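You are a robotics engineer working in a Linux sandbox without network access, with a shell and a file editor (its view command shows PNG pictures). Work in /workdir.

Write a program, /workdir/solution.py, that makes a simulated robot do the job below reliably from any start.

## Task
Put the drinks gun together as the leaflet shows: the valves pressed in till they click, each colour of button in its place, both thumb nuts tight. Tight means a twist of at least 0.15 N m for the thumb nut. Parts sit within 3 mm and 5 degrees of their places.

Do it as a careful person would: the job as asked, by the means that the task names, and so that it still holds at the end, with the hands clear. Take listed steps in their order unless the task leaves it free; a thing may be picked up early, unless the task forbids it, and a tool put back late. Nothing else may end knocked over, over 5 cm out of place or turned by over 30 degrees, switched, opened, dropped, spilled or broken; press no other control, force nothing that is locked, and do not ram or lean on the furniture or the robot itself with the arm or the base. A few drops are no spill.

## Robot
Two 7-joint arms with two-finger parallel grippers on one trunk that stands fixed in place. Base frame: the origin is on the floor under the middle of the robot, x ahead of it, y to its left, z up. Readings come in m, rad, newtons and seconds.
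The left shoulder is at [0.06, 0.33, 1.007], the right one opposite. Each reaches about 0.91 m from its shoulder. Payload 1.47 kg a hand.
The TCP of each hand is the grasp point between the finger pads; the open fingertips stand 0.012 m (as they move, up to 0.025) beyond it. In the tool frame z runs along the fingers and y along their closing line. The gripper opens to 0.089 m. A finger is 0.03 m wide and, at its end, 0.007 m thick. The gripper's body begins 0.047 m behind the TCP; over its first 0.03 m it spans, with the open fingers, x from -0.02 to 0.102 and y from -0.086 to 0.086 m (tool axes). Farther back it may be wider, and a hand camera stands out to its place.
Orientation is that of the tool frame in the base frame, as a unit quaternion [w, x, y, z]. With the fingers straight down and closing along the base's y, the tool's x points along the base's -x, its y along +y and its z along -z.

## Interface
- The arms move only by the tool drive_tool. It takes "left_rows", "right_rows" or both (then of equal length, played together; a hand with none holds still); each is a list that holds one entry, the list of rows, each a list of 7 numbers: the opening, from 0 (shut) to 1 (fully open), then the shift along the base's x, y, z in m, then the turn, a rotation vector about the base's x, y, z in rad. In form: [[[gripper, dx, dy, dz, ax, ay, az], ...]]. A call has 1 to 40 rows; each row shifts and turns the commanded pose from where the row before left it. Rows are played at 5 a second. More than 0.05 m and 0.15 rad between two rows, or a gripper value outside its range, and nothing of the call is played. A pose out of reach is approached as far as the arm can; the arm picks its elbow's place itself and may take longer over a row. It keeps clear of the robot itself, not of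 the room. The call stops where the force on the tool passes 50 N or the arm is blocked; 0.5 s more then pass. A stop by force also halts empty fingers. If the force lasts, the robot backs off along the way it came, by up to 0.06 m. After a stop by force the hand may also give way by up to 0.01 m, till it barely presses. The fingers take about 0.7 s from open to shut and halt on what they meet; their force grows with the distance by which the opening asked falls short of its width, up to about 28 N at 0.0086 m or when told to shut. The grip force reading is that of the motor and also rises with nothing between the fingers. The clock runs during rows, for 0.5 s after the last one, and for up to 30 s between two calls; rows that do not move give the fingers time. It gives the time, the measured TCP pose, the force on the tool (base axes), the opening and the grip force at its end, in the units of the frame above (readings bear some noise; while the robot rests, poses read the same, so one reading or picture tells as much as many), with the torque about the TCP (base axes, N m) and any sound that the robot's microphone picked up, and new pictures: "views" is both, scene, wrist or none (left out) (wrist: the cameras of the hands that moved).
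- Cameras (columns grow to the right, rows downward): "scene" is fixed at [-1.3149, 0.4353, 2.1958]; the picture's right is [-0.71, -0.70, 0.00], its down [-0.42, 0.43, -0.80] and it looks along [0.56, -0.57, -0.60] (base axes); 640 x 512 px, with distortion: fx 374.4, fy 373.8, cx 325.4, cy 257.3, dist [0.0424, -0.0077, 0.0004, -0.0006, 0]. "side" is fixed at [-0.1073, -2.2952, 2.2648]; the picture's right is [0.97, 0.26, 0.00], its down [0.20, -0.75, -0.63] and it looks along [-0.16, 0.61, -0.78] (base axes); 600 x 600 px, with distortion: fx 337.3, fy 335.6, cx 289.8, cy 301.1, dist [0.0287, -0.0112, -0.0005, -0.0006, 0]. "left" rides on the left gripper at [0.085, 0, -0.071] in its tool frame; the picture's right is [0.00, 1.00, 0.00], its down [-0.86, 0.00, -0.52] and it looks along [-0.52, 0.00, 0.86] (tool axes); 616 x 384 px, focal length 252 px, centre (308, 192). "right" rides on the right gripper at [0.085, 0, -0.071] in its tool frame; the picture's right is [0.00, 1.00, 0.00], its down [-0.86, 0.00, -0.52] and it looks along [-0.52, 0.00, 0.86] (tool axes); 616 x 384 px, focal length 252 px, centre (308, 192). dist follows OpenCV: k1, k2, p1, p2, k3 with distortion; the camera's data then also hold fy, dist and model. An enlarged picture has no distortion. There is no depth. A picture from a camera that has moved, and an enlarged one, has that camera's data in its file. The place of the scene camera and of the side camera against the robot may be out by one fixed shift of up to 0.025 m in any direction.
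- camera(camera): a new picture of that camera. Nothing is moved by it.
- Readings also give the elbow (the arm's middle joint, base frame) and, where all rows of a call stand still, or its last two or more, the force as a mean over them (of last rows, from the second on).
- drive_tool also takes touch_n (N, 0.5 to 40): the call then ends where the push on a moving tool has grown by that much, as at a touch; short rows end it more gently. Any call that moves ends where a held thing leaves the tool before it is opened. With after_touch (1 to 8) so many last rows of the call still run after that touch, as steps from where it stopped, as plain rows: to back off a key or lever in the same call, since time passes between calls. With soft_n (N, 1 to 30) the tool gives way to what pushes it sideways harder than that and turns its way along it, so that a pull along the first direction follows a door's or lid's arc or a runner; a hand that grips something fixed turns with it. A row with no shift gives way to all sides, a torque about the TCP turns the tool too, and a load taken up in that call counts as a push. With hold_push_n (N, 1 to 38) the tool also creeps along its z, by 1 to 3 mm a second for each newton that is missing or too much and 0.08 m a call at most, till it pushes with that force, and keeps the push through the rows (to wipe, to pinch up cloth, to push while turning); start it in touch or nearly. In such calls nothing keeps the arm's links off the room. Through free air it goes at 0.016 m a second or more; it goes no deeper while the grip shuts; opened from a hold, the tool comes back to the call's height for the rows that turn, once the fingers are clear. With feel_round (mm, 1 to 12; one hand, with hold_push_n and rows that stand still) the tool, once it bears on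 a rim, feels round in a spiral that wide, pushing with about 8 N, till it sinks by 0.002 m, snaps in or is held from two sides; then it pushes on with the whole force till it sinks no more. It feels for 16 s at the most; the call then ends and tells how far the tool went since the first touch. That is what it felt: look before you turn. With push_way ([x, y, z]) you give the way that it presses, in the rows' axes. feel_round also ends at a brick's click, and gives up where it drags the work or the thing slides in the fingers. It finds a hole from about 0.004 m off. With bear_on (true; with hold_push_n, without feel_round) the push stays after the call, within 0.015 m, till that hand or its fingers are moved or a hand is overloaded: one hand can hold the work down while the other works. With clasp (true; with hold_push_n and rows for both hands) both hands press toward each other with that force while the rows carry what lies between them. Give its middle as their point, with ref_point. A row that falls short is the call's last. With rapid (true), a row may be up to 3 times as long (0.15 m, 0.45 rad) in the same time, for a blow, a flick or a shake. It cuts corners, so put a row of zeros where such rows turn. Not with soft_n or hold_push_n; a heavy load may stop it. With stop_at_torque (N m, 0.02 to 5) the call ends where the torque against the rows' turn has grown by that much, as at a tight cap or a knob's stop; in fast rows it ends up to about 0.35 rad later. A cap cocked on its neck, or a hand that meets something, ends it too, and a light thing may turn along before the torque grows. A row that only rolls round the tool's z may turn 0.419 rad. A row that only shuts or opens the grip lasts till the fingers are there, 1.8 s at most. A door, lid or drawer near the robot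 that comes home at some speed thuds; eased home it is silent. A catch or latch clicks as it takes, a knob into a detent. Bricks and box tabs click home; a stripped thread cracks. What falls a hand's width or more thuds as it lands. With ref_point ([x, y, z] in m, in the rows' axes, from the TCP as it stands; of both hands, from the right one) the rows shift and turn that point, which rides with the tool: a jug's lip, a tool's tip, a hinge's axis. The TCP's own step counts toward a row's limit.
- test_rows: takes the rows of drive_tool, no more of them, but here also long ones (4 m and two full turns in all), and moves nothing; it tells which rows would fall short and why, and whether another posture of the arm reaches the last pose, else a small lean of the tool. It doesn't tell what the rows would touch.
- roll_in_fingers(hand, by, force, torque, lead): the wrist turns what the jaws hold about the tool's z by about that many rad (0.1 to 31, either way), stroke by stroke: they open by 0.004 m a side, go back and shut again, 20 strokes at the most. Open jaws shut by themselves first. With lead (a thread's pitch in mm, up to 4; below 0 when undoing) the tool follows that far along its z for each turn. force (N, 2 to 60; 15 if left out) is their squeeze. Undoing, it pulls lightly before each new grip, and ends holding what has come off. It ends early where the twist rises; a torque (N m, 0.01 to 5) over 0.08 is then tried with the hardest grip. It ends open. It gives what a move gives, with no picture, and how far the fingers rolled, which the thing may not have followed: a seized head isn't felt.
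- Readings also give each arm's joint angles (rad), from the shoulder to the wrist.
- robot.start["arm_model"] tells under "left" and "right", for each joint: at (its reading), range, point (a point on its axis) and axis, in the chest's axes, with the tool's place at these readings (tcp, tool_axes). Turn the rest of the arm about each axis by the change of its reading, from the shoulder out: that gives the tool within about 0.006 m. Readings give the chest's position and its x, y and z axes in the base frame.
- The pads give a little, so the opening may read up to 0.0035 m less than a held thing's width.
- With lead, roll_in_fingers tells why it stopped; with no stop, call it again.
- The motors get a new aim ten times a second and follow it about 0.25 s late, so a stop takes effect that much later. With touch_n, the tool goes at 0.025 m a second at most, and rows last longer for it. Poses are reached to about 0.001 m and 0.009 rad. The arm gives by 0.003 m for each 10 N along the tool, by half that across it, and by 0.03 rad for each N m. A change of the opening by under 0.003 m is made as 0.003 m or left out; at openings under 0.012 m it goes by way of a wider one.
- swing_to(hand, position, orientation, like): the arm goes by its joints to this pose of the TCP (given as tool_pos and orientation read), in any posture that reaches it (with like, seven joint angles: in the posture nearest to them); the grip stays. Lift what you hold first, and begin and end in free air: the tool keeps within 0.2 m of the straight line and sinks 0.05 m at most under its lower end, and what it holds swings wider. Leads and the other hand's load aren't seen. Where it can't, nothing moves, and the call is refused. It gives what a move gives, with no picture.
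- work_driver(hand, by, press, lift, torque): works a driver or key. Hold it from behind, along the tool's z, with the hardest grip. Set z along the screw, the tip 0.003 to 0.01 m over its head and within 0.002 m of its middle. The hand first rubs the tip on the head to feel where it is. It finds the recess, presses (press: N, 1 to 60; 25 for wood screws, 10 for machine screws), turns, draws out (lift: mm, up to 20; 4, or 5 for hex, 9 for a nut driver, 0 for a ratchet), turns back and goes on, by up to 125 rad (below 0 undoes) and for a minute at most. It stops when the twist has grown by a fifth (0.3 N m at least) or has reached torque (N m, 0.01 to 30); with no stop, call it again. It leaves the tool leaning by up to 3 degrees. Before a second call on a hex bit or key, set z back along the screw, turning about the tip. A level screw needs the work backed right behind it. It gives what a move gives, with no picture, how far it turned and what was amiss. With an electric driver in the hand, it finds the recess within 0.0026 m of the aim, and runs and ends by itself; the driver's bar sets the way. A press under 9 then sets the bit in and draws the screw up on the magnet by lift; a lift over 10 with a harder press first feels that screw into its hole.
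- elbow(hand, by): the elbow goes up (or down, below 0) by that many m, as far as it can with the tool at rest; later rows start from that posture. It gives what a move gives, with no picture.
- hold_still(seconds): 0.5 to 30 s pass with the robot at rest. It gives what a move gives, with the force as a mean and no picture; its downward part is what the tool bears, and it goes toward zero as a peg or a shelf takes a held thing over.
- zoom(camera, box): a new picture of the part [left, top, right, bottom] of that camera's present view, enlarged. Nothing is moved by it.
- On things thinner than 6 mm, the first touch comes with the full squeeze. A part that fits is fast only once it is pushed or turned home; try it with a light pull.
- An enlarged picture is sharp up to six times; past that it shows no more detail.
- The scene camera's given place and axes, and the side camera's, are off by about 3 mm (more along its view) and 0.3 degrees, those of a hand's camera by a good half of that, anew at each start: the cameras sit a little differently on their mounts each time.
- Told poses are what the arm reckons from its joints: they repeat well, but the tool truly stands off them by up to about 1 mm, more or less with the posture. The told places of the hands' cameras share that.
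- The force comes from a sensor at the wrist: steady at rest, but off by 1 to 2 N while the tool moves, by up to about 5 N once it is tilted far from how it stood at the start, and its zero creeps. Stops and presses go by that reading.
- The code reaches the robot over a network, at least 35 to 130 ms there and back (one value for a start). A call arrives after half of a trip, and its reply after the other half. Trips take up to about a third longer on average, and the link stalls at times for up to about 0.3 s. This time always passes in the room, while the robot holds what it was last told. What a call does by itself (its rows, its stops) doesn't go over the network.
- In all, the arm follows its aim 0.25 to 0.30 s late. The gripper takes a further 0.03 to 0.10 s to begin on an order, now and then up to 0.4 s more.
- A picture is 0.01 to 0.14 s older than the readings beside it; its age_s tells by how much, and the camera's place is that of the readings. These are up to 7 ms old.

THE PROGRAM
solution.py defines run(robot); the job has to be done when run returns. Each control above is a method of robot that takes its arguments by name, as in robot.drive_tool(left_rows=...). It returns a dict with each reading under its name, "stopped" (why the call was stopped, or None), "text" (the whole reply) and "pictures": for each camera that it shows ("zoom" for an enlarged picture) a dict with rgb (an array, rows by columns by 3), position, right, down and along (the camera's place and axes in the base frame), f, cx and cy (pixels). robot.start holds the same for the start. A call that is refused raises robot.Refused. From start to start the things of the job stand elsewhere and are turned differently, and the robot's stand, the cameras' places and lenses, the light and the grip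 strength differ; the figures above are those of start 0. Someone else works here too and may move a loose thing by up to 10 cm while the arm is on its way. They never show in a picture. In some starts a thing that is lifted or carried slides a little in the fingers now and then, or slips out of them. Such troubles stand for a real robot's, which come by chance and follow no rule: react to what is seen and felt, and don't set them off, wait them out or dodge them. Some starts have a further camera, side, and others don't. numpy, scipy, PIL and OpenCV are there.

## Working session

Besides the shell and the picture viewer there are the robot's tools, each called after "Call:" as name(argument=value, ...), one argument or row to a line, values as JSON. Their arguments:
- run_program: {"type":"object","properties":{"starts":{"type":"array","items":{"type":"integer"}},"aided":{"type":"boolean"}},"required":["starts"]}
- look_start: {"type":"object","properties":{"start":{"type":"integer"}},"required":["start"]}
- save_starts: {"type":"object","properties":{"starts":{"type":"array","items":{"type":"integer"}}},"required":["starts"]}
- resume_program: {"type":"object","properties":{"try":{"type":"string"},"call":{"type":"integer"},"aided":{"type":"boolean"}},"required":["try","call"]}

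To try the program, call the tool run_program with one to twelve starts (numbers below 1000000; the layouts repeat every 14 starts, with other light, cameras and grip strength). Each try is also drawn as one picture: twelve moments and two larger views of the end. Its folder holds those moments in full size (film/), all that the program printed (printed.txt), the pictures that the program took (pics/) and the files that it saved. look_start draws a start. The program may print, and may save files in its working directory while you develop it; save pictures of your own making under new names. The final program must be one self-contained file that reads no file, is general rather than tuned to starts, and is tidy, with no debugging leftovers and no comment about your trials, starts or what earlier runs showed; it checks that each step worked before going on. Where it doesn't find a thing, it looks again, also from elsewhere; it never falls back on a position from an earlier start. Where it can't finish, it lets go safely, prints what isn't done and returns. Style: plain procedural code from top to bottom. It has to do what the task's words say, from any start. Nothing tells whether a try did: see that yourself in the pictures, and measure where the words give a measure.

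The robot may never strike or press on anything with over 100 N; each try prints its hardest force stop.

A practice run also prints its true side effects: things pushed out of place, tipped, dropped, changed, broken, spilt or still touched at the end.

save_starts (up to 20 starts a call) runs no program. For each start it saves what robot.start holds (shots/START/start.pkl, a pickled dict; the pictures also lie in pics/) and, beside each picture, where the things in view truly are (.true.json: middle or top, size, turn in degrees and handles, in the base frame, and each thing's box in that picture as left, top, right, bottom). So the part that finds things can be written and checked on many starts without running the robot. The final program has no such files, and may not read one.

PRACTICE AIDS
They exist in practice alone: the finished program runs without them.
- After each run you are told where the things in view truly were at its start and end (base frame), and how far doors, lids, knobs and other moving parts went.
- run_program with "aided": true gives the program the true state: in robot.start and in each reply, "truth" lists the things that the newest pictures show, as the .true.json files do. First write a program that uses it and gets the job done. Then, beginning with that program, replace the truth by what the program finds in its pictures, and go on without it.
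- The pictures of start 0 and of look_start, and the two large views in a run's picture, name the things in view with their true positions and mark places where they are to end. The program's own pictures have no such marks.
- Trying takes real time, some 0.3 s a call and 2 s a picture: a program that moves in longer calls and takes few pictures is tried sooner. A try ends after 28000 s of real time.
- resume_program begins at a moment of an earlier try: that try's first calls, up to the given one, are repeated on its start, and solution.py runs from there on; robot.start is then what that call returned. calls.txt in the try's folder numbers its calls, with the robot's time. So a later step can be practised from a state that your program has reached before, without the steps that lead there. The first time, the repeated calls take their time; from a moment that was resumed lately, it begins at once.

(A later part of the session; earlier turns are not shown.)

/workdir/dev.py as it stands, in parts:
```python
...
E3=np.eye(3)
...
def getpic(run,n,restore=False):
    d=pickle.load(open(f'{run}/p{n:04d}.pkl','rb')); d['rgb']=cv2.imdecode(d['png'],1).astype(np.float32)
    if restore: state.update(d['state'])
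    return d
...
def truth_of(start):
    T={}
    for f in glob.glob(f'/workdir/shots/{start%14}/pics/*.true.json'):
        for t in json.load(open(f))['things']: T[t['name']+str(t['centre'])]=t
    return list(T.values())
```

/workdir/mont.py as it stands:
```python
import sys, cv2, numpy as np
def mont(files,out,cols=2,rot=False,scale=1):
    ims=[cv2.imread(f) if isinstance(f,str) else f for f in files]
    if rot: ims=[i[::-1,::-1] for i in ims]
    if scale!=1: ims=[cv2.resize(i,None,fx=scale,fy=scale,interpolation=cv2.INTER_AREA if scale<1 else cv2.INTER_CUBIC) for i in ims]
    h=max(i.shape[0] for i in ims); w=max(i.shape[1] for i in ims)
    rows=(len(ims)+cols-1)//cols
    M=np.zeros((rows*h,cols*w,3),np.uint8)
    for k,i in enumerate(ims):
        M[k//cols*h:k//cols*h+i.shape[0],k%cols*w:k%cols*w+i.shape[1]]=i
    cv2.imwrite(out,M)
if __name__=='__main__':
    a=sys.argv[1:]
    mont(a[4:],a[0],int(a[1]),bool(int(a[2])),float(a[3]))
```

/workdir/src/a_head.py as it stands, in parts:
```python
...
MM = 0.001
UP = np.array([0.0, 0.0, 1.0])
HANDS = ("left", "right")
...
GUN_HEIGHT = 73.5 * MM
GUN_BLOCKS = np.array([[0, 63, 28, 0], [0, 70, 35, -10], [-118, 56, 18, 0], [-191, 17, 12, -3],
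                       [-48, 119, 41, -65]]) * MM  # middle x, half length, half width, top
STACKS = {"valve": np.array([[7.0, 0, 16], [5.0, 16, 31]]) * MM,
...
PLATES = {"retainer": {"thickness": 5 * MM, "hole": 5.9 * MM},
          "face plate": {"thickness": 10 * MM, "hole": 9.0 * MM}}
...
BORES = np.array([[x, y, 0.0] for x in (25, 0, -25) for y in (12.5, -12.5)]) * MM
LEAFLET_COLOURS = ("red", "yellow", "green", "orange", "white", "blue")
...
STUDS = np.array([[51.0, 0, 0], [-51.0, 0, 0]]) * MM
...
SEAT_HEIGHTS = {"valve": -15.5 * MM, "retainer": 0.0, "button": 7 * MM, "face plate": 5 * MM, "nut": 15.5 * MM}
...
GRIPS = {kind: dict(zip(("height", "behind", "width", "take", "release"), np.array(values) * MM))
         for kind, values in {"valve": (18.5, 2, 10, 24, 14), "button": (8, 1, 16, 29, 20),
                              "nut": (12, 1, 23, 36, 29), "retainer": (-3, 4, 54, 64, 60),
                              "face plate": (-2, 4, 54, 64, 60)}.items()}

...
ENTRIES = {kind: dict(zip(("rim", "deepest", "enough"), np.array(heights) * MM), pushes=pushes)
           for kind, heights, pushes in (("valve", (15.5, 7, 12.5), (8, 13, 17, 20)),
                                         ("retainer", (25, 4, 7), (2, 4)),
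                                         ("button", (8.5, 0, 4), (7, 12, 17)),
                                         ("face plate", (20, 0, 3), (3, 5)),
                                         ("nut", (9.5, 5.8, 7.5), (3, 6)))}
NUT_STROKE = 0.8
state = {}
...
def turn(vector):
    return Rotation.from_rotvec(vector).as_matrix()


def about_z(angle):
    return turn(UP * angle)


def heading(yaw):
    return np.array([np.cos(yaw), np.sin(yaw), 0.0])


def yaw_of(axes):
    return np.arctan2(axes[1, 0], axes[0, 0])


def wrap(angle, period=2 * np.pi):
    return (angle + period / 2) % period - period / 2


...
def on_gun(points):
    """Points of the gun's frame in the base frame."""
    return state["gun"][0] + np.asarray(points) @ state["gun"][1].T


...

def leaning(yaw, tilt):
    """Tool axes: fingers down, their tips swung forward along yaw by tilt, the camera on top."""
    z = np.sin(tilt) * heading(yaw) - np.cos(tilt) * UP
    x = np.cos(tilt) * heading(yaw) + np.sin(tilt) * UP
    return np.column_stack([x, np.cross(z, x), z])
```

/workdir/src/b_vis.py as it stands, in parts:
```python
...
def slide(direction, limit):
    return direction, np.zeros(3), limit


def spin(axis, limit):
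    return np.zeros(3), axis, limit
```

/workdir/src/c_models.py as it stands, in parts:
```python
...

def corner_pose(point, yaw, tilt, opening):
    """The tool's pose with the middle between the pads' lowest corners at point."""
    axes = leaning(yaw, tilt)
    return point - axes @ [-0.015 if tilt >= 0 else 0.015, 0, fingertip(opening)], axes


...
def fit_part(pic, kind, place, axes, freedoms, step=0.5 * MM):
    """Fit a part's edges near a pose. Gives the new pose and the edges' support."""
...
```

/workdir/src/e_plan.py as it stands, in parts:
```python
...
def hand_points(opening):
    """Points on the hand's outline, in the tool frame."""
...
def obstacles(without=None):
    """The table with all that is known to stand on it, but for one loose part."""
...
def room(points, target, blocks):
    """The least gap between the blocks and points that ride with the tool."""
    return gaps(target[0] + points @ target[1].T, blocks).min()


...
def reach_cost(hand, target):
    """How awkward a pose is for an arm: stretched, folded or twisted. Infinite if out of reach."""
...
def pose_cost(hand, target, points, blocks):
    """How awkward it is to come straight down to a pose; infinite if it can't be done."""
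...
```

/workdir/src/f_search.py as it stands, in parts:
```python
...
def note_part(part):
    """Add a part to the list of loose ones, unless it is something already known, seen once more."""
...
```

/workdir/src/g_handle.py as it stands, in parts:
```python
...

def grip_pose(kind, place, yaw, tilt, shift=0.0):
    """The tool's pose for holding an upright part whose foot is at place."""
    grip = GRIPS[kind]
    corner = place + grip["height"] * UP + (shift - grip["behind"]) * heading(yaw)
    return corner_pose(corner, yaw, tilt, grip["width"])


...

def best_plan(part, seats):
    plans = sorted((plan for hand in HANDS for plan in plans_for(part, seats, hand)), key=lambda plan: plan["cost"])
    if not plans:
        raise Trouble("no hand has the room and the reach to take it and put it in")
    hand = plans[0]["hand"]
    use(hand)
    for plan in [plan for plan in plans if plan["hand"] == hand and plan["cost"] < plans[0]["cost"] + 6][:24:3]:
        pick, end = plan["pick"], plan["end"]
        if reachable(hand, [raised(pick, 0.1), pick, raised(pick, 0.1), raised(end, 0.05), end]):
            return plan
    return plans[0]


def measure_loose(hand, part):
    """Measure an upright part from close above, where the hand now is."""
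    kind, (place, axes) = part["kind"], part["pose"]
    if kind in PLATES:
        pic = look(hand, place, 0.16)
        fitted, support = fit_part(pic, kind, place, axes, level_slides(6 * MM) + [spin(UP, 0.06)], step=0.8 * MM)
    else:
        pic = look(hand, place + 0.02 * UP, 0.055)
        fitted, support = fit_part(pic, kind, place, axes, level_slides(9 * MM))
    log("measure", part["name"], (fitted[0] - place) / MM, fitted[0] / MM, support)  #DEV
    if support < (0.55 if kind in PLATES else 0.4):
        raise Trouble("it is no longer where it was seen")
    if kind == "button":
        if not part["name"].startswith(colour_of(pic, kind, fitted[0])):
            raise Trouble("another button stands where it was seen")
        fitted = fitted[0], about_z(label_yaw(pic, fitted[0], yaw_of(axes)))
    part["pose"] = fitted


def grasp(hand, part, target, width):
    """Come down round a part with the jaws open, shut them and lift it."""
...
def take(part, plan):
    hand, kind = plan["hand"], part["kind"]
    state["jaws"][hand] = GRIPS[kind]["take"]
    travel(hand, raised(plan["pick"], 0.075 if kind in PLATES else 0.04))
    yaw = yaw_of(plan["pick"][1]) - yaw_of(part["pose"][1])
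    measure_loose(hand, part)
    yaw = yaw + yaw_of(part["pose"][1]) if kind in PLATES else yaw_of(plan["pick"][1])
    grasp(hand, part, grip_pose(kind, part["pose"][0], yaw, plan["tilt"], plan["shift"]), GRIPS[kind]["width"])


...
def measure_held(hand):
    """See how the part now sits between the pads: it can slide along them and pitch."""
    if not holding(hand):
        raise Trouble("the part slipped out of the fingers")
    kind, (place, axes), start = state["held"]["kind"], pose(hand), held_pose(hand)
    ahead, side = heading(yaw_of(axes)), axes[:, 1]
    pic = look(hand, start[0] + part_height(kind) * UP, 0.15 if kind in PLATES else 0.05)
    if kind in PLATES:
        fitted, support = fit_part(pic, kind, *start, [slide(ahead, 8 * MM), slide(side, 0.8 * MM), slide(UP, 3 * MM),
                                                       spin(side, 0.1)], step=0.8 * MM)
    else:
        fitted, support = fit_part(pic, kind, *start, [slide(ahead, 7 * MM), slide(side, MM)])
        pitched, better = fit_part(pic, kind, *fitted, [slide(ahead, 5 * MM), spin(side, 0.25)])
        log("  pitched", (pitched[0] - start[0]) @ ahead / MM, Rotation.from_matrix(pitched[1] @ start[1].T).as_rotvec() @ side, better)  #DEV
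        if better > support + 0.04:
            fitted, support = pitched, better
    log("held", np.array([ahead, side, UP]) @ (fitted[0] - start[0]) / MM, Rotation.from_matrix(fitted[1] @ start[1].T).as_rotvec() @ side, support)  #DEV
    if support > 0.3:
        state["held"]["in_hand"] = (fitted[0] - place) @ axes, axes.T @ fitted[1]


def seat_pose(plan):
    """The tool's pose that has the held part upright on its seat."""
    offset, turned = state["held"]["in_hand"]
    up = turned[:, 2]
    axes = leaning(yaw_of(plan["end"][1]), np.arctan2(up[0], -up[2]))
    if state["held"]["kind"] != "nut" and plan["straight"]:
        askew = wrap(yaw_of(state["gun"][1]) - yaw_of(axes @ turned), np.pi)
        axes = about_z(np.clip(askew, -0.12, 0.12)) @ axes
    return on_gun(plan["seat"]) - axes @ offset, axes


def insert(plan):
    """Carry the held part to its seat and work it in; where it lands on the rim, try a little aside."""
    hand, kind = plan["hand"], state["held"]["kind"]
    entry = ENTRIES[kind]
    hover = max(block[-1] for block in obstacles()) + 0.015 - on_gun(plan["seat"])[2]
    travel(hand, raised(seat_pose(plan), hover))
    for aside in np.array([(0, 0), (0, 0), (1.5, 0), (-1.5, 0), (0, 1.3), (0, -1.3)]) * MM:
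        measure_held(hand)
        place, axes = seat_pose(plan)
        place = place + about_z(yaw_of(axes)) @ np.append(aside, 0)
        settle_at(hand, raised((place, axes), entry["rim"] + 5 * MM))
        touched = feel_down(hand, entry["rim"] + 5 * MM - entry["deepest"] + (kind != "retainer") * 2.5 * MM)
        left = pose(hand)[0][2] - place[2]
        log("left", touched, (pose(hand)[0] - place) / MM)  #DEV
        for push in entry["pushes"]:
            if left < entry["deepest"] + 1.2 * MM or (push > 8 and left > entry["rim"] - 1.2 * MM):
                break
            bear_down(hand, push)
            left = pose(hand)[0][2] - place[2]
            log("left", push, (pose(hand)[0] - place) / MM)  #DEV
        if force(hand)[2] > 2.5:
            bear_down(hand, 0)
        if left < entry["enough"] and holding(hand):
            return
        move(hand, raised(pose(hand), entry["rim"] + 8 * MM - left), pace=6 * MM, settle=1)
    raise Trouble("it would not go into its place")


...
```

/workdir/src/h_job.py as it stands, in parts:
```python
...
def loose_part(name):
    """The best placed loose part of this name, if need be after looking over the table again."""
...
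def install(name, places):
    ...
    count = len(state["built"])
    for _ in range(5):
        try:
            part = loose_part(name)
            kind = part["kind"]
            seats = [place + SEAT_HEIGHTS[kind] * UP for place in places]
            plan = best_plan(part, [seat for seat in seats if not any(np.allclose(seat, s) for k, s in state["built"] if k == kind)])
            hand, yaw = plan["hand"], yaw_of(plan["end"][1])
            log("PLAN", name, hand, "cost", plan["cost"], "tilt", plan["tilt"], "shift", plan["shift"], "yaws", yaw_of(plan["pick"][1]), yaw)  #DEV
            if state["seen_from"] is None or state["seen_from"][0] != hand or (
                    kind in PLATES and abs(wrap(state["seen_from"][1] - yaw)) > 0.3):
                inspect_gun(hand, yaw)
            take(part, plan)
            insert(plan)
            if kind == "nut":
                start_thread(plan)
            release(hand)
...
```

```bash
cd /workdir && python3 - <<'E'
s=open('src/a_head.py').read()
s=s.replace('''GUN_BLOCKS = np.array([[0, 63, 28, 0], [0, 70, 35, -10], [-118, 56, 18, 0], [-191, 17, 12, -3],
                       [-48, 119, 41, -65]]) * MM''','''GUN_BLOCKS = np.array([[0, 63, 28, 0], [60, 10, 35, -10], [-60, 10, 35, -10], [-118, 56, 18, 0],
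                       [-191, 17, 12, -3], [-48, 119, 41, -65]]) * MM''')
open('src/a_head.py','w').write(s)
E
cat > t10.py <<'E'
from dev import *
p=getpic('runs/020_start14',12,True)
state.update(fixtures={},loose=[],held=None,built=[])
state['gun']=np.array([0.755,0.015,0.8035]),E3
b=obstacles()[1:]
print('experiment',room(hand_points(0.070),corner_pose(np.array([0.744,-0.095,0.74])-0.004*heading(-0.384),-0.384,0.63,0.054),b)*1000)
for c,yaw in (((744,-95),-22),((744,-85),-25),((790,-85),-25),((720,-85),-25),((744,-85),25),((734,-84),0)):
    for w,ask in ((64,0),(61,0),(64,0.15),(66,0.25)):
        print(c,yaw,w,ask,[np.round([room(hand_points(w*MM),grip_pose('face plate',np.array([*c,742])*MM,np.radians(yaw)-np.sign(yaw)*ask,t,sh),b)*1000 for sh in (-0.012,0,0.012)]).astype(int).tolist() for t in (0.45,0.55,0.65,0.75)])
E
python3 t10.py
```

```text
experiment -5.0790140425677235
(744, -95) -22 64 0 [[-3, 2, 6], [-5, 0, 4], [-7, -2, 2], [-9, -4, 0]]
(744, -95) -22 61 0 [[-1, 3, 8], [-3, 1, 6], [-5, -1, 4], [-7, -3, 2]]
(744, -95) -22 64 0.15 [[0, 3, 6], [-1, 2, 5], [-2, 0, 3], [-3, -1, 2]]
(744, -95) -22 66 0.25 [[2, 4, 5], [1, 3, 5], [-4, 2, 4], [-6, -2, 3]]
(744, -85) -25 64 0 [[-10, -7, -3], [-12, -9, -6], [-15, -12, -8], [-19, -15, -10]]
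(744, -85) -25 61 0 [[-9, -6, -2], [-12, -9, -4], [-15, -11, -6], [-17, -13, -9]]
(744, -85) -25 64 0.15 [[-9, -7, -4], [-11, -8, -6], [-13, -11, -7], [-15, -12, -9]]
(744, -85) -25 66 0.25 [[-8, -6, -5], [-10, -8, -6], [-11, -9, -7], [-9, -10, -8]]
(790, -85) -25 64 0 [[-10, -7, -3], [-12, -9, -6], [-15, -12, -8], [-19, -15, -10]]
(790, -85) -25 61 0 [[-9, -6, -2], [-12, -9, -4], [-15, -11, -6], [-17, -13, -9]]
(790, -85) -25 64 0.15 [[-9, -7, -4], [-11, -8, -6], [-13, -11, -7], [-16, -12, -9]]
(790, -85) -25 66 0.25 [[-8, -6, -5], [-10, -8, -6], [-11, -9, -7], [-12, -10, -8]]
(720, -85) -25 64 0 [[-10, -7, -3], [-12, -9, -6], [-12, -12, -8], [-10, -15, -10]]
(720, -85) -25 61 0 [[-9, -6, -2], [-12, -9, -4], [-12, -11, -6], [-10, -13, -9]]
(720, -85) -25 64 0.15 [[-8, -7, -4], [-7, -8, -6], [-10, -9, -7], [-8, -8, -9]]
(720, -85) -25 66 0.25 [[-9, -6, -5], [-6, -6, -6], [-4, -8, -7], [-2, -9, -7]]
(744, -85) 25 64 0 [[9, 8, 3], [12, 10, 6], [14, 9, 9], [16, 11, 9]]
(744, -85) 25 61 0 [[11, 9, 5], [13, 11, 7], [15, 10, 10], [17, 12, 10]]
(744, -85) 25 64 0.15 [[8, 4, 1], [8, 5, 2], [8, 7, 3], [9, 7, 4]]
(744, -85) 25 66 0.25 [[2, 0, 1], [2, -1, 1], [5, 0, -2], [5, 1, -1]]
(734, -84) 0 64 0 [[-5, -2, -2], [-5, -5, -2], [-3, -7, -2], [0, -6, -6]]
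(734, -84) 0 61 0 [[-4, -1, -1], [-4, -4, -1], [-2, -6, -2], [0, -6, -6]]
(734, -84) 0 64 0.15 [[-5, -2, -2], [-5, -5, -2], [-3, -7, -2], [0, -6, -6]]
(734, -84) 0 66 0.25 [[-5, -3, -3], [-5, -4, -3], [-3, -8, -3], [-1, -6, -6]]
```

```bash
cd /workdir && python3 - <<'E'
s=open('src/a_head.py').read()
s=s.replace('''def leaning(yaw, tilt):''','''def leaning(yaw, tilt, roll=0.0):''').replace('''    return np.column_stack([x, np.cross(z, x), z])''','''    return turn(roll * heading(yaw)) @ np.column_stack([x, np.cross(z, x), z])''')
s=s.replace('(-3, 4, 54, 64, 60)','(-3, 4, 54, 62, 60)').replace('(-2, 4, 54, 64, 60)','(-2, 4, 54, 62, 60)')
s=s.replace('(25, 4, 7)','(25, 4, 11)').replace('(20, 0, 3)','(20, 0, 5)')
open('src/a_head.py','w').write(s)
s=open('src/c_models.py').read()
s=s.replace('''def corner_pose(point, yaw, tilt, opening):''','''def corner_pose(point, yaw, tilt, opening, roll=0.0):''').replace('''    axes = leaning(yaw, tilt)
    return point''','''    axes = leaning(yaw, tilt, roll)
    return point''')
open('src/c_models.py','w').write(s)
s=open('src/g_handle.py').read()
a=s.index("def grip_pose"); b=s.index("def best_plan")
s=s[:a]+'''def grip_pose(kind, place, yaw, tilt, shift=0.0, roll=0.0):
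    """The tool's pose for holding an upright part whose foot is at place."""
    grip = GRIPS[kind]
    corner = place + grip["height"] * UP + (shift - grip["behind"]) * heading(yaw)
    return corner_pose(corner, yaw, tilt, grip["width"], roll)


def plans_for(part, seats, hand):
    """The ways for a hand to take a part and to put it on one of the seats, each with its cost.

    A plate that lies close to the gun is taken off its middle, or with the hand rolled away.
    """
    kind, (place, axes), blocks = part["kind"], part["pose"], obstacles(part)
    taking, leaving = hand_points(GRIPS[kind]["take"]), hand_points(GRIPS[kind]["release"])
    turns, shifts, rolls = np.radians(np.arange(-180, 180, 15)), [0], [0]
    if kind in PLATES:
        turns, shifts, rolls = (0, np.pi), (0, -0.01, 0.01), (0, -0.08, 0.08, -0.16, 0.16, -0.24, 0.24)
    for style in itertools.product((0.45, 0.55, 0.65, 0.75), shifts, rolls):
        tilt, shift, roll = style
        base = ((tilt - 0.65) / 0.14) ** 2 + 250 * abs(shift) + 30 * abs(roll) + 4 * (hand != state["working"])
        picks = [grip_pose(kind, place, yaw_of(axes) + angle, *style) for angle in turns]
        pick_costs = [pose_cost(hand, pick, taking, blocks) for pick in picks]
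        for seat, end_turn in itertools.product(seats, turns):
            foot = on_gun(seat) + (ENTRIES[kind]["deepest"] + 0.04 * abs(roll)) * UP
            yaw = yaw_of(state["gun"][1]) + end_turn
            end = grip_pose(kind, foot, yaw, *style)
            end_cost = pose_cost(hand, end, leaving, blocks)
            if kind == "nut":
                end_cost += reach_cost(hand, grip_pose(kind, foot, yaw - NUT_STROKE, tilt))
            for pick, pick_cost, pick_turn in zip(picks, pick_costs, turns):
                straight = kind in PLATES or (kind == "button" and pick_turn == end_turn)
                cost = base + pick_cost + end_cost + 0.2 * abs(pick_turn - end_turn)
                cost += 7 * (kind == "button" and not straight)
                if np.isfinite(cost):
                    yield {"cost": cost, "hand": hand, "seat": seat, "style": style, "tilt": tilt, "pick": pick,
                           "pick_turn": pick_turn, "end": end, "yaw": yaw, "straight": straight}


'''+s[b:]
s=s.replace('''    yaw = yaw_of(plan["pick"][1]) - yaw_of(part["pose"][1])
    measure_loose(hand, part)
    yaw = yaw + yaw_of(part["pose"][1]) if kind in PLATES else yaw_of(plan["pick"][1])
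    grasp(hand, part, grip_pose(kind, part["pose"][0], yaw, plan["tilt"], plan["shift"]), GRIPS[kind]["width"])''','''    measure_loose(hand, part)
    yaw = yaw_of(part["pose"][1]) + plan["pick_turn"] if kind in PLATES else yaw_of(plan["pick"][1])
    grasp(hand, part, grip_pose(kind, part["pose"][0], yaw, *plan["style"]), GRIPS[kind]["width"])''')
s=s.replace('''    ahead, side = heading(yaw_of(axes)), axes[:, 1]
''','''    ahead, side = start[1].T[:2] if kind in PLATES else (heading(yaw_of(axes)), axes[:, 1])
''')
s=s.replace('''slide(UP, 3 * MM),
                                                       spin(side, 0.1)], step=0.8 * MM)''','''slide(UP, 3 * MM),
                                                       spin(side, 0.1)], step=0.8 * MM)
        fitted, support = fit_part(pic, kind, *fitted, [slide(side, MM), slide(UP, MM), spin(ahead, 0.1), spin(UP, 0.01)])''')
a=s.index("    up = turned[:, 2]"); b=s.index("    return on_gun(plan")
s=s[:a]+'''    axes = plan["end"][1]
    axes = Rotation.align_vectors([UP], [axes @ turned[:, 2]])[0].as_matrix() @ axes
    if plan["straight"]:
        askew = wrap(yaw_of(state["gun"][1]) - yaw_of(axes @ turned), np.pi)
        axes = about_z(np.clip(askew, -0.12, 0.12)) @ axes
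'''+s[b:]
s=s.replace('about_z(yaw_of(axes)) @ np.append(aside, 0)','about_z(plan["yaw"]) @ np.append(aside, 0)')
s=s.replace('''Rotation.from_matrix(fitted[1] @ start[1].T).as_rotvec() @ side, support)''','''np.array([ahead, side, UP]) @ Rotation.from_matrix(fitted[1] @ start[1].T).as_rotvec() / MM, support)''')
open('src/g_handle.py','w').write(s)
s=open('src/h_job.py').read()
s=s.replace('yaw_of(plan["end"][1])','plan["yaw"]').replace('"tilt", plan["tilt"], "shift", plan["shift"]','plan["style"]')
open('src/h_job.py','w').write(s)
E
cat > t9.py <<'E'
from dev import *
import time,sys
p=getpic('runs/020_start14',12,True)
for s in range(14):
    T=truth_of(s); gy=np.radians(45) if s==13 else 0
    state.update(fixtures={},loose=[],held=None,built=[],working='left',gun=(np.array([0.5238,0.5445,0.8035]) if s==13 else np.array([0.755,0.015,0.8035]),about_z(gy)))
    for t in T:
        kind=[k for k in GRIPS if k in t['name']][0]
        note_part({'kind':kind,'name':t['name'] if kind=='button' else kind,'pose':(np.array([*t['centre'][:2],t['foot_top_z'][0]]),about_z(np.radians(t['yaw']+90)) if kind not in('valve','nut') else E3)})
    steps = [("valve", [bore]) for bore in BORES] + [("retainer", [np.zeros(3)])]+[(f"{colour} button", [bore]) for colour, bore in zip(LEAFLET_COLOURS, BORES)]+[("face plate", [np.zeros(3)]), ("nut", STUDS), ("nut", STUDS)]
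    out=[]
    for name,places in steps:
        part=loose_part(name); kind=part['kind']
        seats=[pl+SEAT_HEIGHTS[kind]*UP for pl in places]; seats=[seat for seat in seats if not any(np.allclose(seat, s) for k, s in state["built"] if k == kind)]
        plans=sorted((pl for h in HANDS for pl in plans_for(part,seats,h)),key=lambda p:p['cost'])
        if not plans: out.append(name+' NONE'); state['built'].append((kind,seats[0])); continue
        pl=plans[0]
        out.append(f"{pl['hand'][0]}{pl['cost']:.0f}"+('' if pl['straight'] or kind!='button' else '*')+(f"{pl['style']}g{room(hand_points(GRIPS[kind]['take']),pl['pick'],obstacles(part))*1000:.0f}" if kind in PLATES else ''))
        state['working']=pl['hand']; state['loose']=[p for p in state['loose'] if p is not part]; state['built'].append((kind,pl['seat']))
    print(s,*out)
E
python3 t9.py
```

```text
0 l0 l0 l0 l0 l0 l0 l1(0.65, 0, 0)g10 l2 l0 l1 l4 l7 l4 l4(0.55, 0, 0.08)g5 l0 l1
1 l0 l0 l0 l0 l0 l0 l3(0.65, 0, 0)g2 l0 l0 l2 l4 l1 l4 l8(0.65, 0, 0.16)g3 l0 r4
2 l0 l0 l0 l0 l0 l0 l4(0.75, 0, -0.08)g4 l0 l0 l9* l4 l1 l4 r5(0.65, 0, 0)g11 r0 r1
3 l0 l0 l0 l0 l0 l0 l1(0.65, 0, 0)g5 l3 l0 l1 l4 l8 l4 l4(0.65, 0, 0)g2 l1 l0
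4 l0 l0 l0 l0 l0 l0 l1(0.65, 0, 0)g10 l0 l1 l1 l4 l6 l4 r5(0.65, 0, 0)g11 r0 l4
5 l0 l0 l0 l0 l0 l0 l1(0.65, 0, 0)g10 l0 l3 l1 l4 l1 r18* r1(0.65, 0, 0)g11 r0 l4
6 l0 l0 l0 l0 l0 l0 l4(0.65, 0, -0.08)g6 l0 l0 l1 l4 l1 l4 l2(0.75, 0, 0)g7 l0 l2
7 l1 l0 l0 l1 l0 l0 l1(0.65, 0, 0)g10 l0 l0 l2 r13 r1 r7 r1(0.65, 0, 0)g6 r0 r1
8 l0 l0 l0 l0 l0 l0 l8(0.45, 0, -0.16)g4 l0 l1 l1 l4 l2 l4 r5(0.65, 0, 0)g11 r0 r1
9 l0 l0 l0 l0 l0 l0 l1(0.65, 0, 0)g10 l0 l1 l1 l4 l3 l4 l2(0.75, 0, 0)g9 l0 l0
10 l0 l0 l0 l0 l0 l0 l3(0.65, 0, -0.08)g4 l0 l0 r5 r5 r1 l8 l7(0.65, 0, 0.16)g5 l1 l1
11 l0 l0 l0 l0 l0 l0 l6(0.65, 0, -0.16)g4 l0 l0 l2 l4 l2 l4 r5(0.65, 0, 0)g11 r0 r1
12 l0 l0 l0 l0 l0 l0 l2(0.65, 0, 0)g4 l0 l1 l1 l4 l2 r12 r1(0.65, 0, 0)g11 r1 l4
13 l1 l1 l1 l1 l1 l1 l5(0.55, 0, -0.08)g2 l1 l0 l5 l4 l1 l4 l1(0.65, 0, 0)g11 l2 l0
```

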